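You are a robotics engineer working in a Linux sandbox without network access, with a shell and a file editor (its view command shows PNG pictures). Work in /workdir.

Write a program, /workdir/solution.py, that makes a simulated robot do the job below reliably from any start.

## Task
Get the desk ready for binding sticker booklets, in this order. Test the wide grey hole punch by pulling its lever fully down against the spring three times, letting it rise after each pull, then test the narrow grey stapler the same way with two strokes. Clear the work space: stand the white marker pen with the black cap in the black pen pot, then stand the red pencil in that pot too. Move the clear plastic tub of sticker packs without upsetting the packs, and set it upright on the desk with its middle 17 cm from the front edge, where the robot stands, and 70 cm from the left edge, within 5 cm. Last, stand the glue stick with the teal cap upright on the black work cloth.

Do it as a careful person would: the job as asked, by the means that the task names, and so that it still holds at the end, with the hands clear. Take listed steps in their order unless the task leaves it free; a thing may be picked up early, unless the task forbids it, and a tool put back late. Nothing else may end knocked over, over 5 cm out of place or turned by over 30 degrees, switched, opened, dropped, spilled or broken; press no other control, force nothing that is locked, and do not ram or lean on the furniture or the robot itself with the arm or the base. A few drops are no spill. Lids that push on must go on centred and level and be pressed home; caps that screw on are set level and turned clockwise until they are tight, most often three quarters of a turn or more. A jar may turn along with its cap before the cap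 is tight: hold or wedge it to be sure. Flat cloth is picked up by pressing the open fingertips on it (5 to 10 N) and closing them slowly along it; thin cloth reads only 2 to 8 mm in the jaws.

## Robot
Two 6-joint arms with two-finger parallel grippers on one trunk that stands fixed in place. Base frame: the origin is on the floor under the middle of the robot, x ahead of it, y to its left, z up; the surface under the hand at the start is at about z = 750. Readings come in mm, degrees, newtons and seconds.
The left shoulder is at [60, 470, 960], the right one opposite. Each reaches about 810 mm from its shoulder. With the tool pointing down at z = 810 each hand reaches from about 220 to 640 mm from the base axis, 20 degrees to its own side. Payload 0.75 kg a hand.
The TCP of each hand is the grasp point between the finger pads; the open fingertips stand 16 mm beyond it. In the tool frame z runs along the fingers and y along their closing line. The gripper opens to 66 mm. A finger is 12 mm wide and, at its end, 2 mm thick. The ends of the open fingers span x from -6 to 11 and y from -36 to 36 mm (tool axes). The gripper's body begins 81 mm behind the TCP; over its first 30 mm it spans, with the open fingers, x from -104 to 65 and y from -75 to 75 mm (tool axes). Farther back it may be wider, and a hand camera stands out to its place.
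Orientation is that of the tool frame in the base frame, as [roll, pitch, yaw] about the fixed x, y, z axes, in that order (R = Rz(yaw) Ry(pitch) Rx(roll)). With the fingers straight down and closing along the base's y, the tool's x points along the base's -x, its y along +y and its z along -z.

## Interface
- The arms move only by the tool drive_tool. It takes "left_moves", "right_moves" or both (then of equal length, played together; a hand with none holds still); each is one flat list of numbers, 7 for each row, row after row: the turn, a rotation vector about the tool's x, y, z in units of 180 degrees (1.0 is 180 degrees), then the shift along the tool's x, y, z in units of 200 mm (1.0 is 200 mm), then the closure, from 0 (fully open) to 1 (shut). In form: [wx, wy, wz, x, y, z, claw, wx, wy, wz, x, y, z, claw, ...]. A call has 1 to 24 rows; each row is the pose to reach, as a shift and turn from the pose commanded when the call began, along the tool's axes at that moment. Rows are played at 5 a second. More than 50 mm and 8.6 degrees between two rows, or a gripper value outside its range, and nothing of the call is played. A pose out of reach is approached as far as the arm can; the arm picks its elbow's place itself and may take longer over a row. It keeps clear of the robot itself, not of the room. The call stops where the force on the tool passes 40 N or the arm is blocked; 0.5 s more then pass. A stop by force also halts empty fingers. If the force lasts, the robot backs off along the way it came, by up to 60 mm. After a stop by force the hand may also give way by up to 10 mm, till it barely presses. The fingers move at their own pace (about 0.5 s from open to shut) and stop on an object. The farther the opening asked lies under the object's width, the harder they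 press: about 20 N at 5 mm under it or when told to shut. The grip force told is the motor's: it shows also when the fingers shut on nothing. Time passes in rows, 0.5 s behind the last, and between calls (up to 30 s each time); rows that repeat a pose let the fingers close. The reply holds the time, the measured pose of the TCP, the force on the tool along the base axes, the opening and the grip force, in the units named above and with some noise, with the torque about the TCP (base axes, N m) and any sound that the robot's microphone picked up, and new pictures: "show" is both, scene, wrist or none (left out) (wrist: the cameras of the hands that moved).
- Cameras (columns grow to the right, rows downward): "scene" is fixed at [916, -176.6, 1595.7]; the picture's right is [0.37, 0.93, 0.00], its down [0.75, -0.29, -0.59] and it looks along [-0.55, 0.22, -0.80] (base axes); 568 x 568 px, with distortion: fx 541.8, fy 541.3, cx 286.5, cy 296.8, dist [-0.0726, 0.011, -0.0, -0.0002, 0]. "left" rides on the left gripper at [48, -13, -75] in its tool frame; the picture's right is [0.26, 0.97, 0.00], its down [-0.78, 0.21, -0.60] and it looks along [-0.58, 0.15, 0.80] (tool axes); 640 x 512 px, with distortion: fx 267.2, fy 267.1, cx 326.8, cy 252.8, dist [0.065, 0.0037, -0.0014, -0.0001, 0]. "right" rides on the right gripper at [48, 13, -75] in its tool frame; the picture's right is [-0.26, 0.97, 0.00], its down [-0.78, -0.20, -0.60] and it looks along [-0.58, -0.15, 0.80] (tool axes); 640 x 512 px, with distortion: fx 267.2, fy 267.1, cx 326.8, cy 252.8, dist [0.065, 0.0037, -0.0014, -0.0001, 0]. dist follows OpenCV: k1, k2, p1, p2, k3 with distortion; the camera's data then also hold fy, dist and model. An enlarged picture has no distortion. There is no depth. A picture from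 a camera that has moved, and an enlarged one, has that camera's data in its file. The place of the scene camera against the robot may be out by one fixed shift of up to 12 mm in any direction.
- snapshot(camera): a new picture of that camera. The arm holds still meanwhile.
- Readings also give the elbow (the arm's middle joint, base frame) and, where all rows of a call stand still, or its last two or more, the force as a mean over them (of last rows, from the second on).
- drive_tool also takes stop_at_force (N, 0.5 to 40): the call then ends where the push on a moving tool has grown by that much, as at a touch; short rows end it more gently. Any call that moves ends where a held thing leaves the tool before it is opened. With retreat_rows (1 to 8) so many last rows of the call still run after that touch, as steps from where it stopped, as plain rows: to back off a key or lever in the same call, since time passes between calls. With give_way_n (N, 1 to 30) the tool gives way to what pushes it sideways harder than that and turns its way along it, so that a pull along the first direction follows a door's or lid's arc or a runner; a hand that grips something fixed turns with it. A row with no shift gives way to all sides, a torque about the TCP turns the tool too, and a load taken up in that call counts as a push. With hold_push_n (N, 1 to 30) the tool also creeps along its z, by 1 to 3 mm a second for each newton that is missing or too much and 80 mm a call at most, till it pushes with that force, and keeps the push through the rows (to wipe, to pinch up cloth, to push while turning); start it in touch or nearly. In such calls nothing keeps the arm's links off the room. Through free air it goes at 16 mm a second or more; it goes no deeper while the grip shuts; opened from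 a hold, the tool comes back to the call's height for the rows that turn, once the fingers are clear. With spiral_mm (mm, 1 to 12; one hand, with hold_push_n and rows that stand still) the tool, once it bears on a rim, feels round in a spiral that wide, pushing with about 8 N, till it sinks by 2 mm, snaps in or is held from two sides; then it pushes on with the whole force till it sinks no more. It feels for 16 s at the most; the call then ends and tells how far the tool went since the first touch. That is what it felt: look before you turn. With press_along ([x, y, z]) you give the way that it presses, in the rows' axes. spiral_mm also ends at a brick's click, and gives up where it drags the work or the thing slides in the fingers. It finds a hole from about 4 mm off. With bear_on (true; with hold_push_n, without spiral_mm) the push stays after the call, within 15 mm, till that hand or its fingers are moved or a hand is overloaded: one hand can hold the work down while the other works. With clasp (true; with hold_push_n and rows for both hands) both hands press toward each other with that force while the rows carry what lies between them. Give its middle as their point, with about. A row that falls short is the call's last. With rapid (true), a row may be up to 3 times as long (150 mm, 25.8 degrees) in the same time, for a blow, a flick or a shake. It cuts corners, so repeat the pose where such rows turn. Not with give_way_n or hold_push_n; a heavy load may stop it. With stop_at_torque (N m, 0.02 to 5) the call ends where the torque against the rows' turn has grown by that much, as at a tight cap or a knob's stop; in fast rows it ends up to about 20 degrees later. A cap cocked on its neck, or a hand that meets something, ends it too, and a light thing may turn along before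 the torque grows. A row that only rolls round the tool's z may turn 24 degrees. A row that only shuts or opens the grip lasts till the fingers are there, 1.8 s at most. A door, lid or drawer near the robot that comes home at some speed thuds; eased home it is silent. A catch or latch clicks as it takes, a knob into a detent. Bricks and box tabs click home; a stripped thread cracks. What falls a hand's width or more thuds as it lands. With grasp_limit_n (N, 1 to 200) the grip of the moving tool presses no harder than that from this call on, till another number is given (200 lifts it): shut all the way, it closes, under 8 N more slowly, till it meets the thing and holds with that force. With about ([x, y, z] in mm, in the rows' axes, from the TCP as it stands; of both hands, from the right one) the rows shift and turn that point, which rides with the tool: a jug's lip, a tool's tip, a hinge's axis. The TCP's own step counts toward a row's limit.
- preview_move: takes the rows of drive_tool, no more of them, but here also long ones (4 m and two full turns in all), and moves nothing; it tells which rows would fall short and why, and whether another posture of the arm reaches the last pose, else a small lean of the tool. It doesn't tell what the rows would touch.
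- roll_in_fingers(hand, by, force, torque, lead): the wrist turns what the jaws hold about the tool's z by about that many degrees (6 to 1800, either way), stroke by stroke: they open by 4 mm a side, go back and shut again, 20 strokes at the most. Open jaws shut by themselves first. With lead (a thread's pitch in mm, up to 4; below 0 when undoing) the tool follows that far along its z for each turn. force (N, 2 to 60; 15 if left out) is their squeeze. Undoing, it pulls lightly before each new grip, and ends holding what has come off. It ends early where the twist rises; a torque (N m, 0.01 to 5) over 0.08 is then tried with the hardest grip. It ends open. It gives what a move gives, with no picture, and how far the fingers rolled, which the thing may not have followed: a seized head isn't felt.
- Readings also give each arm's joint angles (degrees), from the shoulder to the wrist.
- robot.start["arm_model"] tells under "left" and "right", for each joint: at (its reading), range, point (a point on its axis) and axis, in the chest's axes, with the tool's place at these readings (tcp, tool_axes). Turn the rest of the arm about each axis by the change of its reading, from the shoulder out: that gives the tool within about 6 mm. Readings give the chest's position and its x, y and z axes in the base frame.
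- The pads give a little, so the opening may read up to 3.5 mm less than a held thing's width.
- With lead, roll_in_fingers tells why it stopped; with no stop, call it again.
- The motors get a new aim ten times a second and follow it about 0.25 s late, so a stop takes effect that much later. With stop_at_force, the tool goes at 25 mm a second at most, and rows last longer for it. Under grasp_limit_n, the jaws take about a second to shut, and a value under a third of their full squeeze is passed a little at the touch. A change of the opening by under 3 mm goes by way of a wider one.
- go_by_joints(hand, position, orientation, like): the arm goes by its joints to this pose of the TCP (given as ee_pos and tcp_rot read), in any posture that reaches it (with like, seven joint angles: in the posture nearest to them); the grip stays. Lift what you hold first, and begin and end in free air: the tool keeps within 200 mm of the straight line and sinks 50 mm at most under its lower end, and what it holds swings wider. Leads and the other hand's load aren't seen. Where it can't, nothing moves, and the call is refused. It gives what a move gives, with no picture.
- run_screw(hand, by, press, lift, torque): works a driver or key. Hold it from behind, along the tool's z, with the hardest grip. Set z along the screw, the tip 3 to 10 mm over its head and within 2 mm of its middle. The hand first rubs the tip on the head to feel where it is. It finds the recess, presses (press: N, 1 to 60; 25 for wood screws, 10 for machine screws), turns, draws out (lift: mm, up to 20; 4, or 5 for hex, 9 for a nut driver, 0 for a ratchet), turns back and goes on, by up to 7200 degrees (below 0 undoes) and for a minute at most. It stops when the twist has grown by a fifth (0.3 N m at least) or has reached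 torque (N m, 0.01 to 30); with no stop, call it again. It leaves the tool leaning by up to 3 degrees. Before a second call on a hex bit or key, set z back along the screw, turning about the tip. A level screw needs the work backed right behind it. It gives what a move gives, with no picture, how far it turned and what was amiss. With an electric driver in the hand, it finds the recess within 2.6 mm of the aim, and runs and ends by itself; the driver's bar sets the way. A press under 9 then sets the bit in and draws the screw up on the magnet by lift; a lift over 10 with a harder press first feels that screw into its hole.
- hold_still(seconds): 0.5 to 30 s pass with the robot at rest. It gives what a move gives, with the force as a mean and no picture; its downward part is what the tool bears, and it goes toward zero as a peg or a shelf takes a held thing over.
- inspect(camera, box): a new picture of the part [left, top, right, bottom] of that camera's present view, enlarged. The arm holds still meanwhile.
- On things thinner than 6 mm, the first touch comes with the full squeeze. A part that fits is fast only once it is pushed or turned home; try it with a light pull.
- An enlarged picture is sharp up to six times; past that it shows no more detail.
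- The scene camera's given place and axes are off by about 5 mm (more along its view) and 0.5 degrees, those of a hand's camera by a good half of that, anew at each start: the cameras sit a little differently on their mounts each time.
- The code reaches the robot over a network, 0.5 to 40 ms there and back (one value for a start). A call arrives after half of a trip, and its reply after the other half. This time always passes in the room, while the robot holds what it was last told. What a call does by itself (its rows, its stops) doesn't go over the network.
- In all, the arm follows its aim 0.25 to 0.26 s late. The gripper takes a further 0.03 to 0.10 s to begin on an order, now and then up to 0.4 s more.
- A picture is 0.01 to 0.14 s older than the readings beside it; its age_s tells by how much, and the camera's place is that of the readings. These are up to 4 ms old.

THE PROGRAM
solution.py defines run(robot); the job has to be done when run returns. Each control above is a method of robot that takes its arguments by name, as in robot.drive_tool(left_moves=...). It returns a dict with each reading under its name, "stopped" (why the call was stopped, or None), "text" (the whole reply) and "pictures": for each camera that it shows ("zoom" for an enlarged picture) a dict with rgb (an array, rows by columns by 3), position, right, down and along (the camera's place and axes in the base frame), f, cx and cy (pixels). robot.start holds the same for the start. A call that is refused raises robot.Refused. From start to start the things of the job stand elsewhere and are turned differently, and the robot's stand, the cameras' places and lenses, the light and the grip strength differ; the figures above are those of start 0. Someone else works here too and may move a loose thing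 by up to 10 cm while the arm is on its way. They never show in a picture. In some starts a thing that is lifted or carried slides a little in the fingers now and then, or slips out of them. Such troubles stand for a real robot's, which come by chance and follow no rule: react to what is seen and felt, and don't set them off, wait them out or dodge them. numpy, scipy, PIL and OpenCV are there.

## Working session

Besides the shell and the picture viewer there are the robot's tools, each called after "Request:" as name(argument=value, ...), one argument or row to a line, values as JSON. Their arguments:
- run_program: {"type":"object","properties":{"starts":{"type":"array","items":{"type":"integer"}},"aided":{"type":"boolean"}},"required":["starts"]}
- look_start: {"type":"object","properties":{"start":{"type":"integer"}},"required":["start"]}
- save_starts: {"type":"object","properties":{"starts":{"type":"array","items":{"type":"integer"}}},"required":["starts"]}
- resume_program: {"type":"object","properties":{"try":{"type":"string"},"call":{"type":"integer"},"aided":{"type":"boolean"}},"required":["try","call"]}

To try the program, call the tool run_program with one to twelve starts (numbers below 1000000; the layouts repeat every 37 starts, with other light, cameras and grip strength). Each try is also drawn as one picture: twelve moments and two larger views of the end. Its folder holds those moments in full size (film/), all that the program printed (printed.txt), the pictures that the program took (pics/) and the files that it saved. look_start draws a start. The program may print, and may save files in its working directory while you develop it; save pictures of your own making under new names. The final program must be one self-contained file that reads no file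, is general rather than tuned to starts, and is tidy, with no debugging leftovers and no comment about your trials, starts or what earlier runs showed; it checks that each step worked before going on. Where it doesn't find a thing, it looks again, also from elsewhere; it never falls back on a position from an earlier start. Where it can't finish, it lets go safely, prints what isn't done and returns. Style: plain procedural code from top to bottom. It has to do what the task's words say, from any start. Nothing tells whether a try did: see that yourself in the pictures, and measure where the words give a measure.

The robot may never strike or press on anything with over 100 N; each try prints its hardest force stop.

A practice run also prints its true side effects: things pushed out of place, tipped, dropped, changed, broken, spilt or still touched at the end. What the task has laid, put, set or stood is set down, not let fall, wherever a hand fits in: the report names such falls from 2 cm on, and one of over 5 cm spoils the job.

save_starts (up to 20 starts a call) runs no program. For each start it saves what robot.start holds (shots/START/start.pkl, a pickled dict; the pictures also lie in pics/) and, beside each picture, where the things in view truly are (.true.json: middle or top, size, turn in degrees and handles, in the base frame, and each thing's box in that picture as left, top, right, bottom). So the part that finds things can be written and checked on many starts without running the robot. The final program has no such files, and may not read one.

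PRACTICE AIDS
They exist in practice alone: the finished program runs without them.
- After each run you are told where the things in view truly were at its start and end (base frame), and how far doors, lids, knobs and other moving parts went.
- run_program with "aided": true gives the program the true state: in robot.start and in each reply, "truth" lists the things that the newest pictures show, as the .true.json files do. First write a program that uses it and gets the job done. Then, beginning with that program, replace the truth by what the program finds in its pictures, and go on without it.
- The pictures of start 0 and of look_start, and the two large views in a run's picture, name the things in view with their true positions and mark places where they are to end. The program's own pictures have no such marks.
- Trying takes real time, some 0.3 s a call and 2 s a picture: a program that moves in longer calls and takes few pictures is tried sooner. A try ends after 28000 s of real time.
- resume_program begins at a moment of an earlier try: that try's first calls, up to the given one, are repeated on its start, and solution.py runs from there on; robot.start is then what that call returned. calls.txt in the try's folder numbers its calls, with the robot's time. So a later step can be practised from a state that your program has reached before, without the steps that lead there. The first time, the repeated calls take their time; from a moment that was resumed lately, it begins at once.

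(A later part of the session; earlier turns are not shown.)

```bash
cd /workdir; cat solution.py; ls dev dev/parts; ls runs | tail -30
```

```text
import numpy as np
def run(robot):
    for cam in ("scene", "right"):
        r = robot.snapshot(camera=cam); p = r["pictures"][cam]
        pot = [t for t in r["truth"] if t["name"] == "pen pot"][0]; c = np.array(pot.get("top", pot.get("centre")))[:2]
        d = np.r_[c, 860] - p["position"]; z = d @ p["along"]
        u, v, h = p["cx"] + p["f"] * (d @ p["right"]) / z, p["cy"] + p["f"] * (d @ p["down"]) / z, p["f"] * 130 / z
        H, W = p["rgb"].shape[:2]; u = np.clip(u, h, W - h); v = np.clip(v, h, H - h)
        r = robot.inspect(camera=cam, box=[int(u - h), int(v - h), int(u + h), int(v + h)])
    robot.snapshot(camera="left")
    print([(t["name"], t.get("centre", t.get("top")), t.get("tilt")) for t in r["truth"] if "pen" in t["name"]])
    print({k: v for k, v in robot.start.items() if k.startswith("left_") and k[5:] in ("ee_pos", "tcp_rot", "ft_force", "gripper_width")})
dev:
an1.py
an2.py
an3.py
an4.py
ba_004_start0.pkl
ba_004_start4.pkl
build.py
cal_1.npy
cal_11.npy
cal_18.npy
cal_2.npy
cal_28.npy
cal_31.npy
cal_32.npy
cal_33.npy
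cal_5.npy
cal_6.npy
calls.py
carve.pkl
carve.py
col.py
common.py
ds.py
e1.py
e2.py
e3.py
e4.py
e5.py
ed.py
ends.py
explore_lib.py
fast.py
final.py
final_sol.py
final_v1.py
final_v2.py
geo.py
h1.txt
h2.txt
held_0.pkl
held_018.pkl
held_019.pkl
held_1.pkl
lint.py
logger.py
mkfast.py
mkres.py
o.sh
o1
o2
ov.py
par.sh
parts
parts_019
peek.py
pics.py
r0.pkl
r1.pkl
reg0.py
reg_004_start0.pkl
reg_004_start4.pkl
replay.py
res.py
rp.py
sets.py
sh.py
sol.py
sol018.py
sol_old.py
t1.py
t10.py
t11.py
t12.py
t13.py
t14.py
t15.py
t16.py
t17.py
t18.py
t19.py
t2.py
t20.py
t21.py
t22.py
t23.py
t24.py
t25.py
t26.py
t27.py
t28.py
t29.py
t3.py
t30.py
t31.py
t32.py
t33.py
t34.py
t35.py
t36.py
t37.py
t38.py
t39.py
t4.py
t40.py
t41.py
t42.py
t43.py
t44.py
t45.py
t46.py
t47.py
t48.py
t49.py
t5.py
t50.py
t51.py
t52.py
t53.py
t54.py
t55.py
t56.py
t57.py
t58.py
t59.py
t6.py
t60.py
t61.py
t7.py
t70.py
t71.py
t8.py
t9.py
vox.pkl
x1.py
x2.py
x3.py
x4.py
x5.py
x6.py
x7.py
x8.py
x9.py

dev/parts:
10_geometry.py
20_clearance.py
30_motion.py
40_pictures.py
50_finding.py
55_survey.py
60_levers.py
65_holding.py
70_rods.py
80_tub.py
85_glue.py
90_run.py
033_start1001
033_start1002
033_start1003
033_start1031
034_start1004
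034_start1005
034_start1006
034_start1007
034_start1008
034_start1009
035_start1004
035_start1005
035_start1031
036_start1005
037_start1004
037_start1005
037_start1031
037_start143
038_start1010
038_start1011
038_start1012
038_start1013
038_start1014
038_start1015
039_start1016
039_start1017
039_start1018
039_start1019
039_start1020
039_start1021
```

```bash
cd /workdir/dev; cat parts/70_rods.py
```

```text
# ---------------------------------------------------------------------------------------------- lying rods

# A rod is taken near one end with the hand leaning along it, so that a turn of the wrist can stand it up.
END_GRIPS = [(55, 0), (50, 0), (45, 0), (40, 0), (35, 0), (30, 0), (25, 0), (35, 180), (30, 180), (25, 180)]
MIDDLE_GRIPS = [(0, 0), (0, 180), (15, 0), (15, 180), (30, 0), (30, 180)]
FINGER_CORNERS, PINCH = {0: (11, 0, 16), 90: (2.5, -2, 16), 180: (-6, 0, 16), 270: (2.5, 2, 16)}, (2, 0, 12)
RAKE = 70.0


def rod_opening(name):
    return 2 * KINDS[name]["radius"] + 20


def rod_grip(name, rod, along, end, lean, roll, cant=0):
    """The tool pose with the fingertips' lower corners on the desk beside a spot of the rod.

    The hand leans along the rod toward the given end, and may be canted to one side.
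    """
    canted = Rotation.from_rotvec(cant * rod[:3, 0], degrees=True).as_matrix()
    axes = canted @ pointing(heading(-end * rod[:2, 0]), lean, roll)
    corner = np.r_[place(rod, [along, 0, 0])[:2], DESK + KINDS[name]["tip_height"]]
    return frame(corner - axes @ FINGER_CORNERS[roll], axes)


def grip_room(job, name, hand, pose):
    return min(room_at(job, hand, shifted(pose, rise * UP), rod_opening(name), name) for rise in (0, 50))


def best_end_grip(job, name, hand, rod, bound_for):
    """The worth and the tool pose of the best grip at an end of the rod, or None.

    The grip must also let the hand hold the rod upright with its lower tip at the point that it is bound for.
    """
    kind, options = KINDS[name], []
    for (end, inset), (lean, roll) in product(kind["insets"].items(), END_GRIPS):
        pose = rod_grip(name, rod, end * (kind["length"] / 2 - inset), end, lean, roll)
        upright = frame(bound_for + (kind["length"] - inset) * UP,
                        pointing(heading(bound_for - shoulder(hand)), 90 - lean, 180))
        spare = solve_joints(hand, upright @ frame((0, 0, -16)))[2] - 36
        room = grip_room(job, name, hand, pose) if spare > 0 else 0
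        if room > 3:
            worth = min(lean, kind["best_lean"]) + min(room, 8) + min(ease(hand, pose), 12) + min(spare, 24) / 2
            options.append((worth - inset, pose))
    return max(options, key=lambda option: option[0], default=None)


def plan_relay(job, name, taker, bound_for):
    """A grip near the rod's middle, and a tool pose that lays it where the taker can get it by an end; or None."""
    rod, grips, spots = where(job, name), [], (0, -0.25, 0.25, -0.4, 0.4)
    for hand, along, end, (lean, roll), cant in product(SIDE, spots, (1, -1), MIDDLE_GRIPS, (0, -15, 15)):
        pose = rod_grip(name, rod, along * KINDS[name]["length"], end, lean, roll, cant)
        room = grip_room(job, name, hand, pose)
        if room > 0:
            cost = lean + 100 * along ** 2 + 0.6 * abs(cant) - min(room, 15) - min(ease(hand, pose), 10)
            grips.append((cost, hand, pose))
    places = [frame((x, y, rod[2, 3]), turn_z(yaw)) for x in range(280, 520, 30) for y in range(-560, 561, 40)
              for yaw in range(0, 360, 30)]
    places.sort(key=lambda new: np.linalg.norm(new[:3, 3] - rod[:3, 3]) + angle_between(new[:3, 0], rod[:3, 0]) / 2)
    for new in places if grips else []:
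        if block_gaps(carry_balls(new, rod_shape(name)), blocks_but(job, name)).min() < 25:
            continue
        grip = best_end_grip(job, name, taker, new, bound_for)
        if grip is not None and grip[0] > KINDS[name]["good_grip"] + 4:
            for _, hand, pose in sorted(grips, key=lambda option: option[0]):
                if grip_room(job, name, hand, new @ np.linalg.inv(rod) @ pose) > 8:
                    return hand, pose, new @ np.linalg.inv(rod) @ pose
    return None


def rakes(job, name):
    """The ways to rake a rod toward more room, each as worth, hand and the pose at which the shut fingers end up.

    They may begin a little under the robot's stand, where the robot itself sets the limit.
    """
    rod, kind, bold, options = where(job, name), KINDS[name], {**job, "berth": -10.0}, []
    spots = np.linspace(-0.42, 0.42, 7) * kind["length"]
    for hand, along, turn, lean, roll in product(SIDE, spots, (90, -90), (0, 15, 30, 45), FINGER_CORNERS):
        across = rod @ frame((along, 0, 0), turn_z(turn))
        pose, way = rod_grip(name, across, -2 * kind["radius"] - 4, 1, lean, roll), RAKE * across[:3, 0]
        gaps = [block_gaps(carry_balls(shifted(rod, part * way), rod_shape(name)), blocks_but(job, name)).min()
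                for part in (0, 0.8)]
        room = min(room_at(bold, hand, shifted(pose, shift), 0, name) for shift in (0 * way, way, way + 50 * UP))
        if room > 2 and gaps[1] > gaps[0] + 5:
            worth = min(gaps[1], 40) + 3 * min(room, 23) + min(ease(hand, pose), 10) - abs(along) / 4 - lean / 3
            options.append((worth - 4 * (roll % 180 > 0), hand, shifted(pose, way)))
    return sorted(options, key=lambda option: -option[0])


def rake_out(job, name):
    """Reach over the rod, slide the fingertips down behind it, as far as the robot lets them, and draw it out."""
    hand, end = approach(job, name, lambda job, name: first_of(rakes(job, name), name), 65)
    rod, clear, berth = where(job, name), 2 * KINDS[name]["radius"] + 8, job["berth"]
    way = RAKE * rod[:3, 1] * np.sign(place(np.linalg.inv(rod), place(end, PINCH))[1])
    behind = shifted(end, -way)
    set_fingers(job, hand, 0)
    move(job, hand, shifted(behind, way / 2 + clear * UP), within=2.0)
    last_look(job, name, hand)
    if any(move(job, hand, behind @ frame((0, 0, back)), step=4.0, learn=False) for back in (clear / end[2, 2], 0)):
        play(job, hand, [shifted(job[hand]["aim"], (end - true_pose(job, hand))[2, 3] * UP)] * 3)
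    TRACE("rake", true_pose(job, hand)[:3, 3] - end[:3, 3] + way, place(true_pose(job, hand), PINCH), angle_between(end[:3, 2], -UP), end[2, :3], job["berth"], job["reading"][hand + "_ft_force"])
    move(job, hand, end, step=5.0, learn=False, push=2.0)
    note(job, name, shifted(rod, way / 2))
    job["berth"] = berth
    move(job, hand, shifted(end, 50 * UP - 0.15 * way), step=10.0)


def rod_shape(name):
    half, radius = KINDS[name]["length"] / 2, KINDS[name]["radius"]
    return rod_balls([radius - half, 0, 0], [half - radius, 0, 0], radius + 1)


def take_rod(job, name, hand, pose):
    width = 2 * KINDS[name]["radius"]
    take(job, name, hand, pose, width, rod_opening(name), rod_shape(name), clear=width + 6)
    held = job["grip"]["held"]
    along = unit(held[:3, 0] * [1, 0, 1])
    job["grip"]["held"] = frame(held[:3, 3] * [1, 0, 1], np.c_[along, [0, 1, 0], np.cross(along, [0, 1, 0])])
    lift(job, 40)


def cornered(job, name, taker, bound_for):
    """Whether a rod reaches in under the robot's stand, or lies where no hand gets round it."""
    rod = where(job, name)
    return (block_gaps(carry_balls(rod, rod_shape(name)), ROBOT_BLOCKS).min() < 0
            or not (best_end_grip(job, name, taker, rod, bound_for) or plan_relay(job, name, taker, bound_for)))


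def take_by_end(job, name, taker, bound_for):
    """Pick a lying rod up by an end; where it lies awkwardly, rake it out or lay it somewhere better first."""
    def plan(job, name):
        grip = best_end_grip(job, name, taker, where(job, name), bound_for)
        awkward = grip is None or grip[0] < KINDS[name]["good_grip"] and not relaid
        job["relay"] = plan_relay(job, name, taker, bound_for) if awkward else None
        if job["relay"] is None and grip is None:
            raise RuntimeError(f"no hand gets at the {name}")
        return (taker, grip[1]) if job["relay"] is None else job["relay"][:2]

    if cornered(job, name, taker, bound_for) and not rakes(job, name):
        find_again(job, name)
    for _ in range(2):
        if cornered(job, name, taker, bound_for) and rakes(job, name):
            rake_out(job, name)
            refresh(job)
    for relaid in (False, True, True):
        hand, pose = approach(job, name, plan, 55)
        end = np.sign(place(np.linalg.inv(where(job, name)), place(pose, PINCH))[0])
        take_rod(job, name, hand, pose)
        if job["relay"] is None:
            job["held_end"][name] = end
            return
        carry(job, shifted(job["relay"][2], 25 * UP), within=2.0)
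        set_down(job, shifted(job["relay"][2], 1.5 * UP))
    raise RuntimeError(f"the {name} could not be taken by an end")


def tip_in_tool(job):
    """The frame at the free tip of the held rod, with its z up the rod, in the tool's frame."""
    name = job["grip"]["name"]
    end = job["held_end"][name]
    return job["grip"]["held"] @ frame((-end * KINDS[name]["length"] / 2, 0, 0), turn_y(90 * end))


def upright_over(job, tip, azimuth):
    """The tool pose that holds the rod upright with its tip here and the fingers pointing toward the azimuth."""
    tool = np.linalg.inv(tip_in_tool(job))
    return frame(tip, turn_z(azimuth - heading(tool[:2, 2]))) @ tool


def measure_held(job, views):
    """Fit the held rod, which may have swung or slid between the pads, to the pictures. True if they show it."""
    grip, kind = job["grip"], KINDS[job["grip"]["name"]]
    tool, look_of = true_pose(job, grip["hand"]), kind.get("held_look", kind["look"])
    pinch, expected = frame(place(tool, PINCH), tool[:3, :3]), held_pose(job)

    def worth(poses):
        held = np.linalg.inv(pinch) @ poses
        moved = (np.linalg.inv(poses) @ pinch - np.linalg.inv(expected) @ pinch)[:, :3, 3]
        swung = np.linalg.norm(poses[:, :3, 0] - expected[:3, 0], axis=1)
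        strain = np.c_[held[:, 1, 3] / 2, held[:, 1, 0] / 0.025, moved[:, 0] / 5, np.hypot(*moved[:, 1:].T) / 2.5,
                       swung / 0.12]
        return (2 * likeness(views, look_of, poses) + 3 * sharpness(views, kind["flanks"], poses)
                - 0.06 * np.log1p(strain ** 2).sum(1))

    guesses = np.array([pinch @ frame(axes=turn_y(swing)) @ np.linalg.inv(pinch) @ expected @ frame((slide, 0, 0))
                        for swing in np.arange(-40, 40, 1.0) for slide in range(-20, 21, 5)])
    starts = expected, guesses[worth(guesses).argmax()], guesses[likeness(views, look_of, guesses).argmax()]
    rod, _ = max((refine(worth, start, (1, 1, 0, 2, 2, 2), 9) for start in starts), key=lambda found: found[1])
    signs = likeness(views, look_of, rod[None])[0], sharpness(views, kind["flanks"], rod[None])[0]
    seen = min(signs) > 0.15 and sum(signs) > 0.85
    TRACE("held", seen, likeness(views, look_of, rod[None]) * 10, sharpness(views, kind["flanks"], rod[None]) * 10, difference(expected, rod), "tip", (rod @ np.linalg.inv(grip["held"]) @ tip_in_tool(job))[:3, 3], "axis", rod[:2, 0] * 57.3)
    if seen:
        grip["held"] = np.linalg.inv(tool) @ rod
    return seen


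# ------------------------------------------------------------------------------------------------- pen pot

POT_RADIUS, POT_FLOOR, POT_RIM, OVER_POT = 37.0, 4.0, 98.0, 195.0
POT_OPENING = 24.0  # how far the fingers open among the pens
# The thin pens lean on the rim: colour, radius, length, end of the colour, distance of foot and top from the middle.
POT_PENS = [("yellow", 4, 172, 148, 22, 42), ("blue", 5.5, 142, 128, 19, 37), ("red", 5.5, 142, 128, 19, 37),
            ("green", 4, 172, 148, 22, 42), ("dark", 5.5, 142, 128, 19, 37)]
# The upper part of a standing marker, from its top down: with a red plug, with a black plug or with a black cap.
MARKER_TOPS = {
    "red": [("red", 1.0, sleeve(0, 5, 6, 3)), ("red", -0.7, sleeve(-4, 10, 14, 3)),
            ("light", 0.4, sleeve(12, 40, 5, 3))],
    1: [("dark", 0.6, sleeve(0, 6, 6, 3)), ("dark", -0.4, sleeve(-4, 10, 14, 3)), ("light", 0.6, sleeve(10, 45, 6, 4)),
        ("light", -0.4, sleeve(10, 45, 14, 4))],
    -1: [("dark", 1.0, sleeve(2, 48, 6)), ("dark", -0.7, sleeve(-4, 40, 14)), ("light", 0.3, sleeve(54, 75, 5, 3))]}
PENCIL_TOP = [("red", 1.0, sleeve(0, 52, 2, 4)), ("red", -0.7, sleeve(0, 52, 8, 4))]


def watch_pot(job, hand):
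    """Bring a hand to where its camera sees the pot and the air over it from the side."""
    pot = where(job, "pen pot")[:3, 3]
    away = (pot - shoulder(hand)) * [1, 1, 0]
    x, y, _ = shoulder(hand) + unit(away) * min(np.linalg.norm(away) - 360, 640)
    travel(job, hand, frame((x, y, DESK + 290), pointing(heading(away), 42, 0)))
    open_fingers(job, hand)
    look(job, hand)


def pot_views(job, watcher, top):
    """Enlarged pictures of the pot, up to this height, from the scene camera and from the watching hand."""
    middle = np.r_[where(job, "pen pot")[:2, 3], (DESK + top) / 2]
    views = [zoom(job, camera, middle, (top - DESK) / 2 + 45) for camera in ("scene", watcher)]
    return [view for view in views if view is not None]


def novelty(job, name, views, look_of, poses):
    """How much better the pictures show a look in the pot than those taken before the named rod went in."""
    earlier, pot = job["before"][name]
    back = frame(pot - where(job, "pen pot")[:3, 3])
    return likeness(views, look_of, poses) - likeness(earlier, look_of, back @ poses).clip(0)


def rising(foot, through):
    """The frame at a point of a rod, with its x up the rod."""
    return frame(through, turn_z(heading(through - foot)) @ turn_y(angle_between(through - foot, UP) - 90))


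def pot_spots(job, height, radius, step=3):
    spots = [(x, y, height) for x in range(-33, 34, step) for y in range(-33, 34, step) if np.hypot(x, y) < radius]
    return where(job, "pen pot")[:3, 3] + spots


def marker_top(job, views, shown, others):
    """The pose (x down the marker, from its top) at which a marker is shown standing in the pot, and its fit."""
    def worth(poses):
        slant = np.degrees(np.hypot(poses[:, 0, 0], poses[:, 1, 0]))
        return shown(poses) + 2 * sharpness(views, flanks(2, 75, 8.5), poses) - 0.03 * np.log1p(slant ** 2)

    poses = np.array([frame(top, turn_y(90)) for top in pot_spots(job, 139, 35)
                      if all(np.linalg.norm((top - other[:3, 3])[:2]) > 15 for other in others)])
    top, _ = refine(shown, poses[shown(poses).argmax()], (3, 3, 0, 2, 2, 1), 4)
    poses = np.array([rising(foot, top[:3, 3]) @ frame(axes=turn_y(180)) for foot in pot_spots(job, POT_FLOOR, 30)])
    top, _ = refine(worth, poses[worth(poses).argmax()], (1.5, 1.5, 0, 1.5, 1.5, 1), 6)
    return top, shown(top[None])[0]


def pen_in_pot(job, views, pen, others):
    """Spheres along a pen that leans in the pot, and its fit. A place that the other things leave free is preferred."""
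    colour, radius, length, end, foot, top = pen
    leaning = frame((foot, 0, POT_FLOOR), turn_y(np.degrees(np.arcsin((top - foot) / length)) - 90))
    poses = np.array([where(job, "pen pot") @ frame(axes=turn_z(azimuth)) @ leaning for azimuth in range(0, 360, 3)])
    fits = likeness(views, [(colour, 1.0, sleeve(40, end - 2, radius / 2)),
                            (colour, -0.5, sleeve(40, end - 2, 2 * radius)),
                            (colour, 0.3, sleeve(end - 10, end - 2, radius / 2, 2)),
                            (colour, -0.3, sleeve(end + 4, end + 14, radius / 2, 2))], poses)
    gaps = [min([ball_gap(carry_balls(pose, np.array([[100, 0, 0, radius]])), other) for other in others], default=0)
            for pose in poses]
    best = np.argmax(fits + 0.8 * ramp(np.array(gaps), 0, 22))
    TRACE("pen", colour, best * 3, round(float(fits[best]), 2))
    return carry_balls(poses[best], rod_balls([0, 0, 0], [length - radius, 0, 0], radius)), fits[best]


def pot_contents(job, views):
    """Spheres along each thing that stands in the pot, measured from the middle of the pot.

    A pen that does not show clearly is given more room, and the place at which it was last seen is kept as well.
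    """
    pot, contents, kept, tops = np.r_[where(job, "pen pot")[:3, 3], 0], {}, {}, []
    markers = {"red marker": partial(likeness, views, MARKER_TOPS["red"])}
    if "marker" in job["potted"]:
        markers["marker"] = partial(novelty, job, "marker", views, MARKER_TOPS[job["held_end"]["marker"]])
    for name, shown in markers.items():
        top, fit = marker_top(job, views, shown, tops)
        TRACE("top", name, top[:3, 3] - pot[:3], top[:3, 0] * 57.3, round(float(fit), 2))
        if fit > 0.15:
            tops.append(top)
            contents[name] = carry_balls(top, rod_balls([7, 0, 0], [126, 0, 0], 9.0))
    for pen in POT_PENS:
        name, (balls, fit) = pen[0] + " pen", pen_in_pot(job, views, pen, contents.values())
        if fit < 0.5 and name in job["contents"]:
            kept[name + " before"] = job["contents"][name]
        contents[name] = balls + [0, 0, 0, 2.0] * (balls[:, 2:3] > DESK + 50) * (fit < 0.5)
    return {**kept, **{name: balls - pot for name, balls in contents.items()}}


def study_pot(job, watcher):
    """Find the pot and what stands in it, with the other hand out of the way. Gives the pictures."""
    park(job, OTHER[watcher])
    for _ in range(3):
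        watch_pot(job, watcher)
        before, views = where(job, "pen pot")[:3, 3], pot_views(job, watcher, DESK + 180)
        if not spot(job, "pen pot", views):
            find_again(job, "pen pot")
        elif np.linalg.norm(where(job, "pen pot")[:3, 3] - before) < 30:
            job["contents"] = pot_contents(job, views)
            return views
    raise RuntimeError("the pen pot does not stay in its place")


def pencil_in_pot(job, views):
    """Whether a thin red rod that was not there before rises out of the pot."""
    shown = partial(novelty, job, "pencil", views, PENCIL_TOP)
    feet, rims = pot_spots(job, POT_FLOOR, 35, 11), pot_spots(job, POT_RIM, 35)
    poses = np.array([rising(foot, rim) for foot in feet for rim in rims])
    _, fit = refine(shown, poses[shown(poses).argmax()], (2, 2, 0, 1, 1, 0), 4)
    TRACE("pencil top", round(float(fit), 2))
    return fit > 0.3


def free_spots(contents, radius, floor):
    """A few of the spots in the pot at which an upright rod reaches down this far most freely, with their gaps."""
    spots = np.array([[x, y, 0] for x in np.arange(-33, 33, 1.5) for y in np.arange(-33, 33, 1.5)])
    beside = contents[contents[:, 2] > floor - 4]
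    widths = beside[:, 3] + 2 * (beside[:, 2] > 115)
    gaps = (np.linalg.norm(spots[:, None, :2] - beside[:, :2], axis=-1) - widths).min(1)
    to_wall = POT_RADIUS - np.linalg.norm(spots, axis=1) - radius
    gaps, chosen = np.where(to_wall > 2.5, np.minimum(gaps - radius, to_wall), -99), []
    for _ in range(12):
        chosen.append((spots[gaps.argmax()], gaps.max()))
        gaps[np.linalg.norm(spots - chosen[-1][0], axis=1) < 2.5] = -99
    return chosen


def plan_entry(job, refused):
    """Where in the pot to stand the held rod, how low to let go and where the fingers point, so as to touch nothing."""
    grip, pot = job["grip"], where(job, "pen pot")[:3, 3]
    hand, width, options = grip["hand"], grip["width"], []
    rim = np.c_[outline(0, 0, POT_RADIUS + 3, 97), np.full(48, 3)]
    contents = np.concatenate([rim, *job["contents"].values(), *refused])
    tall = contents[contents[:, 2] > 90]
    tall[:, 3] += 3 * (tall[:, 2] > 150)
    entries = [(*free, drop) for drop in (4, 9, 15) for free in free_spots(contents, width / 2, POT_FLOOR + drop)]
    hand_balls = np.r_[finger_balls(width), finger_balls(POT_OPENING), HAND_BALLS]
    for azimuth in range(-180, 180, 6):
        low, high = (upright_over(job, pot + height * UP, azimuth) for height in (POT_FLOOR, OVER_POT))
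        room = min(room_at(job, hand, pose, width, "pen pot") for pose in (low, high))
        if room > 5 and straight_way(hand, [high, low]):
            fingers = carry_balls(shifted(low, -pot), hand_balls)
            comfort = min(ease(hand, low), ease(hand, high), 20) / 3 + min(room, 25) / 5
            for entry, gap, drop in entries:
                finger_gap = ball_gap(fingers + [*entry[:2], drop, 0], tall)
                by_wall = np.linalg.norm(entry) / 8 * (grip["name"] == "pencil")
                worth = 2 * min(gap, 4) + min(gap, 9) / 2 + min(finger_gap, 7) + comfort - drop / 4 + by_wall
                options.append((worth, entry, POT_FLOOR + drop, azimuth))
    if not options:
        raise RuntimeError("the hand cannot get over the pen pot")
    TRACE("entry", max(options, key=lambda option: option[0]), len(options))
    return max(options, key=lambda option: option[0])[1:]


def tip_pose(job):
    return true_pose(job, job["grip"]["hand"]) @ tip_in_tool(job)


def line_up(job, watcher, refused):
    """Hold the rod upright over the freest spot of the pot. Gives that spot, how low to let go, and the azimuth."""
    length = KINDS[job["grip"]["name"]]["length"]
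    for _ in range(5):
        before = where(job, "pen pot")[:3, 3]
        entry, floor, azimuth = plan_entry(job, refused)
        carry(job, upright_over(job, before + entry + OVER_POT * UP, azimuth))
        views = pot_views(job, watcher, DESK + OVER_POT + length)
        if not spot(job, "pen pot", views):
            raise RuntimeError("the pen pot is not where it was")
        if not measure_held(job, views):
            raise RuntimeError("the held rod is not to be seen")
        if np.linalg.norm(where(job, "pen pot")[:3, 3] - before) > 12:
            watch_pot(job, watcher)
            job["contents"] = pot_contents(job, pot_views(job, watcher, DESK + 180))
        elif angle_between(tip_pose(job)[:3, 2], UP) < 8:
            return entry, floor, azimuth
    raise RuntimeError("the rod could not be lined up over the pen pot")


def pot_undisturbed(job, views):
    """Whether the pictures show the pot standing squarely in its place."""
    kind, pot = KINDS["pen pot"], where(job, "pen pot")
    TRACE("pot", likeness(views, kind["look"], pot[None]) * 10, settle_on_desk(views, kind, pot)[0][:3, 3] - pot[:3, 3])
    return (likeness(views, kind["look"], pot[None])[0] > kind["least"]
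            and np.linalg.norm(settle_on_desk(views, kind, pot)[0][:3, 3] - pot[:3, 3]) < 6)


def lower_into_pot(job, watcher, entry, floor, azimuth):
    """Lower the rod in stages, looking at it and the pot after each. True if its tip has got down into the pot.

    A rod that cannot stand by itself ends up leaning outward, so that it will rest on the near side of the rim.
    """
    name, hand, pot = job["grip"]["name"], job["grip"]["hand"], where(job, "pen pot")[:3, 3]
    for height in (153, 126, POT_RIM):
        goal = pot + entry + height * UP
        stopped = move(job, hand, upright_over(job, goal, azimuth), within=1.5, step=6.0)
        check_grip(job)
        views = pot_views(job, watcher, goal[2] + KINDS[name]["length"])
        astray = measure_held(job, views) and (np.linalg.norm(tip_pose(job)[:3, 3] - goal) > 12
                                               or angle_between(tip_pose(job)[:3, 2], UP) > 12)
        TRACE("at", tip_pose(job)[:3, 3] - goal, job["reading"][hand + "_ft_force"])
        TRUE(job)
        if stopped or astray or not pot_undisturbed(job, views):
            return False
    for height in (70, 44):
        move(job, hand, upright_over(job, pot + entry + height * UP, azimuth), step=5.0)
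        TRACE("stage", tip_pose(job)[:3, 3] - pot - entry, job["reading"][hand + "_ft_force"])
        if tip_pose(job)[2, 3] > DESK + height + 10:
            return False
    foot = pot + entry + floor * UP
    outward = frame(foot) @ twist(np.r_[np.cross(UP, unit(entry)) * KINDS[name]["pot_lean"], 0, 0, 0]) @ frame(-foot)
    move(job, hand, outward @ upright_over(job, foot, azimuth), step=5.0, learn=False)
    check_grip(job)
    TRACE("bottom", tip_pose(job)[:3, 3] - pot - entry, job["reading"][hand + "_ft_force"])
    TRUE(job)
    return tip_pose(job)[2, 3] < DESK + POT_FLOOR + 25


def insert(job, watcher):
    grip, refused = job["grip"], []
    hand = grip["hand"]
    for _ in range(4):
        entry, floor, azimuth = line_up(job, watcher, refused)
        if lower_into_pot(job, watcher, entry, floor, azimuth):
            release(job, POT_OPENING, -50 * true_pose(job, hand)[:3, 2] + 15 * UP)
            return
        refused.append(np.array([[*entry[:2], 100, 2]]))
        move(job, hand, shifted(true_pose(job, hand), (DESK + OVER_POT - tip_pose(job)[2, 3]) * UP), step=10.0)
        views = pot_views(job, watcher, DESK + 180)
        if spot(job, "pen pot", views):
            job["contents"] = pot_contents(job, views)
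    raise RuntimeError(f"the {grip['name']} does not go down into the pot")


def is_potted(job, name, watcher):
    """Whether a rod that has left the fingers over the pot stands in it. If pens hide it, the desk is searched."""
    views = study_pot(job, watcher)
    TRUE(job)
    if pencil_in_pot(job, views) if name == "pencil" else name in job["contents"]:
        return True
    if spot_anywhere(job, name, look_round(job, 15)):
        job["potted"].remove(name)
        return False
    print(f"The {name} does not show in the pot, but it went in there and is nowhere on the desk.")
    return True


def stand_in_pot(job, name):
    hand = nearest_hand(job, "pen pot")
    watcher = OTHER[hand]
    if name in job["potted"] and is_potted(job, name, watcher):
        return
    job["before"][name] = study_pot(job, watcher), where(job, "pen pot")[:3, 3]
    take_by_end(job, name, hand, where(job, "pen pot")[:3, 3] + OVER_POT * UP)
    TRUE(job)
    watch_pot(job, watcher)
    insert(job, watcher)
    if not is_potted(job, name, watcher):
        raise RuntimeError(f"the {name} is not in the pot")
```

```bash
cd /workdir; sed -n 125,150p runs/039_start1016/calls.txt | cut -c1-200; cat dev/parts/65_holding.py; cat dev/parts/30_motion.py
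```

```text
125 268.9 s drive_tool
126 268.9 s inspect
127 269.0 s inspect
128 272.0 s drive_tool
129 272.0 s inspect
130 272.1 s inspect
131 275.0 s drive_tool
132 276.3 s drive_tool
133 277.7 s drive_tool
134 277.7 s inspect
135 277.8 s inspect
136 281.5 s drive_tool
137 283.8 s drive_tool
138 286.0 s drive_tool
139 287.9 s drive_tool
140 290.4 s drive_tool
141 295.4 s drive_tool
142 296.7 s drive_tool
143 296.7 s snapshot
144 296.8 s inspect
145 296.9 s inspect
146 302.0 s drive_tool
147 305.9 s drive_tool
148 305.9 s snapshot
149 310.4 s drive_tool
150 314.3 s drive_tool


# ------------------------------------------------------------------------------------ taking and letting go

def holds(job):
    """Whether the fingers still stand as far apart as the thing is wide. The tub may pry them open a little."""
    grip = job["grip"]
    if grip is None:
        return False
    widest = grip["width"] + (11 if grip["name"] == "tub" else 4)
    return max(0.45, grip["width"] - 5) < opening_of(job, grip["hand"]) < widest


def check_grip(job, stopped=None):
    if not holds(job):
        raise RuntimeError(f"the {job['grip']['name']} is not in the fingers")
    if stopped:
        raise RuntimeError(f"the hand was stopped with the {job['grip']['name']}")


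def reach_down(job, name, hand, pose):
    """Lower the open fingers round a thing. A canted hand stays higher by as much as its lower finger stands out."""
    low = shifted(pose, opening_of(job, hand) / 2 * abs(pose[2, 1]) * UP)
    if move(job, hand, low, step=4.0, learn=False) or true_pose(job, hand)[2, 3] - low[2, 3] > 8:
        raise RuntimeError(f"the fingers did not get down to the {name}")
    ease_off(job, hand)


def take(job, name, hand, pose, width, opening, shape, clear):
    """Shut the fingers round a thing, coming from a height that clears it. Its shape is spheres in its own frame."""
    set_fingers(job, hand, opening)
    if move(job, hand, shifted(pose, clear * UP), within=1.5):
        raise RuntimeError(f"the hand was stopped over the {name}")
    last_look(job, name, hand)
    reach_down(job, name, hand, pose)
    if abs(pose[2, 1]) > 0.2:
        set_fingers(job, hand, width + 4)
        reach_down(job, name, hand, pose)
    set_fingers(job, hand, 0)
    held = np.linalg.inv(true_pose(job, hand)) @ where(job, name)
    TRACE("take", name, difference(pose, true_pose(job, hand)), opening_of(job, hand), job["reading"][hand + "_ft_force"])
    job["grip"] = {"name": name, "hand": hand, "width": width, "opening": opening, "held": held, "shape": shape,
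                   "home": true_pose(job, hand)}
    del job["things"][name]
    check_grip(job)


def held_pose(job):
    return true_pose(job, job["grip"]["hand"]) @ job["grip"]["held"]


def load_of(job):
    return carry_balls(job["grip"]["held"], job["grip"]["shape"])


def carry(job, goal, within=None):
    travel(job, job["grip"]["hand"], goal, load_of(job), within)
    check_grip(job)


def lift(job, height):
    hand = job["grip"]["hand"]
    check_grip(job, move(job, hand, tool_at(hand, above(hand, true_pose(job, hand), height)), step=10.0))


def nearest_rest(name, pose):
    """The pose in which a thing would rest on the desk right under this one."""
    rest = min(KINDS[name]["rests"], key=lambda rest: abs(rest[2, 0] - pose[2, 0]))
    return frame((*pose[:2, 3], rest[2, 3]), rest[:3, :3] if stands(rest) else turn_z(heading(pose[:2, 0])))


def release(job, opening, away):
    """Open the fingers, note whether the thing is left in the pot or where on the desk, and draw the hand off."""
    grip = job["grip"]
    name, hand = grip["name"], grip["hand"]
    rest = nearest_rest(name, held_pose(job))
    if name in job["before"] and np.linalg.norm((rest - where(job, "pen pot"))[:2, 3]) < POT_RADIUS + 12:
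        job["potted"].add(name)
    else:
        note(job, name, rest)
    job["grip"], job[hand]["weight"] = None, 0.0
    set_fingers(job, hand, opening)
    move(job, hand, shifted(true_pose(job, hand), away), step=10.0, learn=False)
    TRACE("released", name, way_gaps(job, hand, [true_joints(job, hand)]))


def set_down(job, pose):
    """Lower the held thing to the tool pose at which it rests on the desk, let go, and rise well clear of it."""
    grip = job["grip"]
    hand = grip["hand"]
    touch_down(job, hand, pose)
    job[hand]["weight"] = 0.0
    if bearing(job, hand) < TOUCH - 4:
        move(job, hand, shifted(pose, -0.5 * UP), step=3.0, learn=False, push=2.0)
        ease_off(job, hand)
    TRACE("down", difference(pose, true_pose(job, hand)), job["reading"][hand + "_ft_force"])
    TRUE(job, "sticker tub", "glue stick")
    set_fingers(job, hand, grip["width"] + 5)
    release(job, grip["opening"], 44 * (UP - pose[:3, 2]))


def let_go(job):
    """Put down what is held, open the fingers and take the hands out of the way."""
    grip = job["grip"]
    if holds(job):
        if grip["name"] == "tub":
            rest = nearest_rest("tub", held_pose(job)) @ np.linalg.inv(grip["held"])
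        else:
            rest = grip["home"]
            carry(job, shifted(rest, 25 * UP), within=2.0)
        set_down(job, rest)
    elif grip is not None:
        release(job, grip["opening"], 50 * UP)
    park(job, *SIDE)


# -------------------------------------------------------------------------------------------------- motion

STICTION = np.array([0.1, 0.75, 0.3, 0.12, 0.2, 0.22])
SOFTNESS = np.array([0.2, 0.2, 0.2, 0.65, 0.65, 0.65])  # degrees that each joint yields to one newton metre
TOUCH = 13.0  # newtons: more than friction alone shows while the tool goes down


def new_job(robot):
    """All that the program knows: the latest reading, the calibration, the things' places and what is in hand."""
    job = {"robot": robot, "reading": robot.start, "things": {}, "scene_error": np.zeros(6), "wood": {},
           "last_view": {}, "grip": None, "keep_out": [UNSURVEYED], "berth": 13.0, "tub_front": np.array([-1.0, 0, 0]),
           "strokes": {}, "held_end": {}, "potted": set(), "before": {}, "contents": {}}
    for hand in SIDE:
        job[hand] = {"aim": read_pose(job, hand), "closure": 0.0, "direction": np.zeros(6),
                     "lag": {1: -STICTION, -1: STICTION}, "weight": 0.0,
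                     "offsets": np.zeros(6), "mount_error": np.zeros(6), "base_error": np.zeros(3)}
    return job


def read_pose(job, hand):
    axes = Rotation.from_euler("xyz", job["reading"][hand + "_tcp_rot"], degrees=True).as_matrix()
    return frame(job["reading"][hand + "_ee_pos"], axes)


def read_joints(job, hand):
    return solve_joints(hand, read_pose(job, hand))


def as_true(job, hand, joints):
    """The joint angles of a faultless arm that would stand where this arm does when it reads these."""
    return solve_joints(hand, shifted(tool_at(hand, joints + job[hand]["offsets"]), job[hand]["base_error"]))


def as_read(job, hand, joints):
    return solve_joints(hand, shifted(tool_at(hand, joints), -job[hand]["base_error"])) - job[hand]["offsets"]


def true_joints(job, hand):
    return as_true(job, hand, read_joints(job, hand))


def true_pose(job, hand):
    return tool_at(hand, true_joints(job, hand))


def opening_of(job, hand):
    return job["reading"][hand + "_gripper_width"]


def play(job, hand, aims, **options):
    """Command these tool poses, in rows and calls of the allowed size. Gives why it was stopped, or None."""
    arm = job[hand]
    poses = [pose for a, b in zip([arm["aim"]] + aims, aims) for pose in between(a, b, 48, 8.3)]
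    calls = -(-len(poses) // 24)
    for part in np.array_split(np.array(poses), calls):
        rows = []
        for pose in part:
            turn, shift = difference(arm["aim"], pose)
            rows += [*(turn / 180), *(shift / 200), arm["closure"]]
        job["reading"] = job["robot"].drive_tool(**{hand + "_moves": [float(v) for v in rows]}, **options)
        arm["aim"] = part[-1]
        if job["reading"]["stopped"]:
            arm["aim"], arm["direction"] = read_pose(job, hand), np.zeros(6)
            arm["lag"] = {1: -STICTION, -1: STICTION}
            return job["reading"]["stopped"]
        if "out of reach" in job["reading"]["text"]:
            lag = np.where(arm["direction"] > 0, arm["lag"][1], arm["lag"][-1])
            arm["aim"] = tool_at(hand, read_joints(job, hand) - lag)
            job["berth"] = job["berth"] + 5 * ("robot's body" in job["reading"]["text"])
            return "out of reach"
    return None


def yielding(hand, joints):
    """How far the joints give way to one newton that pushes the tool up."""
    rises = [tool_at(hand, joints + step)[2, 3] - tool_at(hand, joints)[2, 3] for step in np.eye(6)]
    return SOFTNESS * np.degrees(rises) / 1000


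def follow(job, hand, way, learn=True, push=0.0, **options):
    """Drive along true joint angles, aiming each joint ahead by the lag that friction gives it in its direction.

    The aim also leads by what it takes to bear the weight in the hand, and to end up pressing down with the push.
    """
    arm = job[hand]
    before = read_joints(job, hand)
    way = np.array([as_read(job, hand, joints) for joints in way])
    way = np.r_[way[:-1], [0.3 * way[-2] + 0.7 * way[-1]], way[-1:]]
    leads = [(arm["weight"] - push * k / (len(way) - 1)) * yielding(hand, joints) for k, joints in enumerate(way)]
    lag, aims = before - solve_joints(hand, arm["aim"]) + leads[0], []
    for k in range(1, len(way)):
        step = way[k] - way[k - 1]
        arm["direction"] = np.where(np.abs(step) > 0.012, np.sign(step), arm["direction"])
        lag = np.where(np.abs(step) > 0.012, np.where(step > 0, arm["lag"][1], arm["lag"][-1]), lag)
        if k == 1:
            aims.append(way[0] - lag + leads[0])
        aims.append(way[k] - lag + leads[k])
    stopped = play(job, hand, [tool_at(hand, joints) for joints in aims + aims[-1:]], **options)
    if learn and not stopped:
        now = read_joints(job, hand)
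        stuck = (np.abs(now - before) < 0.03) & (np.abs(way[-1] - now) > 0.08)
        seen = np.clip(now - aims[-1] + leads[-1] - 0.12 * stuck * arm["direction"], -3.5, 3.5)
        lags = {sign: np.where(arm["direction"] == sign, seen, arm["lag"][sign]) for sign in (1, -1)}
        width = np.clip(lags[-1] - lags[1], 0.5 * STICTION, 2.8 * STICTION + 0.2)
        arm["lag"] = {1: np.where(arm["direction"] < 0, lags[-1] - width, lags[1]),
                      -1: np.where(arm["direction"] < 0, lags[-1], lags[1] + width)}
    return stopped


def settle(job, hand, goal, within):
    """Correct the tool until it truly lies this near the goal. It gives up where something holds the tool back."""
    lag, last_miss = job[hand]["lag"], np.inf
    for _ in range(6):
        turn, miss = (np.linalg.norm(part) for part in difference(true_pose(job, hand), goal))
        if miss < within and turn < within / 2:
            return
        held_back = miss > max(7, 0.8 * last_miss) or bearing(job, hand) > TOUCH
        if held_back or follow(job, hand, [true_joints(job, hand), solve_joints(hand, goal)]):
            job[hand]["lag"] = lag
            return
        last_miss = miss


def move(job, hand, goal, within=None, step=20.0, **options):
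    """Move the tool along a straight line."""
    way = straight_way(hand, [true_pose(job, hand), goal], step)
    if way is None:
        way = joint_way(true_joints(job, hand), solve_joints(hand, goal))
    stopped = follow(job, hand, way, **options)
    if within and not stopped:
        settle(job, hand, goal, within)
    return stopped


def above(hand, pose, height):
    """The joint angles for the pose raised by this much, drawn in toward the shoulder as far as need be."""
    inward = unit((shoulder(hand) - pose[:3, 3]) * [1, 1, 0])
    for back in range(0, int(height) + 1, 20):
        joints = reach_joints(hand, shifted(pose, height * UP + back * inward))
        if joints is not None:
            return joints
    return solve_joints(hand, pose)


def travel(job, hand, goal, load=None, within=None):
    """Go to a pose through free air, as low as keeps the arm and its load clear of everything."""
    start, end, best = true_joints(job, hand), solve_joints(hand, goal), None
    heights = (0, 40, 90, 150, 220, 300)
    for first, last in sorted(((a, b) for a in heights for b in heights), key=sum):
        corners = [start, above(hand, tool_at(hand, start), first), above(hand, goal, last), end]
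        way = [start] + [q for a, b in zip(corners, corners[1:]) if np.abs(a - b).max() > 1e-3
                         for q in joint_way(a, b)[1:]] + [end]
        gaps = way_gaps(job, hand, way, load)
        along = np.r_[0, np.cumsum(np.abs(np.diff(way, axis=0)).max(1))]
        wanted = np.minimum(30, np.minimum(gaps[0] - 3 + along / 2, gaps[-1] - 3 + (along[-1] - along) / 2))
        shortfall = (wanted - gaps).max()
        if best is None or shortfall < best[0]:
            best = shortfall, way[:-1] if len(way) > 2 else way
        if shortfall <= 0:
            break
    if best[0] > 22:
        raise RuntimeError(f"the {hand} arm has no clear way")
    if follow(job, hand, best[1]):
        raise RuntimeError(f"the {hand} arm was stopped on its way")
    if within:
        settle(job, hand, goal, within)


def bearing(job, hand):
    """The upward force on the tool, with the joints' friction in it."""
    return job["reading"][hand + "_ft_force"][2]


def ease_off(job, hand):
    """Where the tool presses down harder than a touch, raise its aim by as much."""
    if bearing(job, hand) > TOUCH:
        aim = solve_joints(hand, job[hand]["aim"])
        play(job, hand, [tool_at(hand, aim + (bearing(job, hand) - TOUCH + 3) * yielding(hand, aim))] * 2)


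def touch_down(job, hand, goal):
    """Lower the tool in short steps until it is at the goal or bears on something."""
    for pose in between(true_pose(job, hand), goal, 7, 5):
        if bearing(job, hand) > TOUCH or move(job, hand, pose, step=3.0, learn=False):
            break
    ease_off(job, hand)


def set_fingers(job, hand, opening):
    """Open or shut the fingers; a stop halts them, so they are then told again."""
    job[hand]["closure"] = float(np.clip(1 - opening / FULL_OPENING, 0, 1))
    if play(job, hand, [job[hand]["aim"]] * 3):
        play(job, hand, [job[hand]["aim"]] * 3)


def open_fingers(job, hand):
    """Open the fingers fully, which also takes them out of their camera's view."""
    if opening_of(job, hand) < FULL_OPENING - 5:
        set_fingers(job, hand, FULL_OPENING)
```

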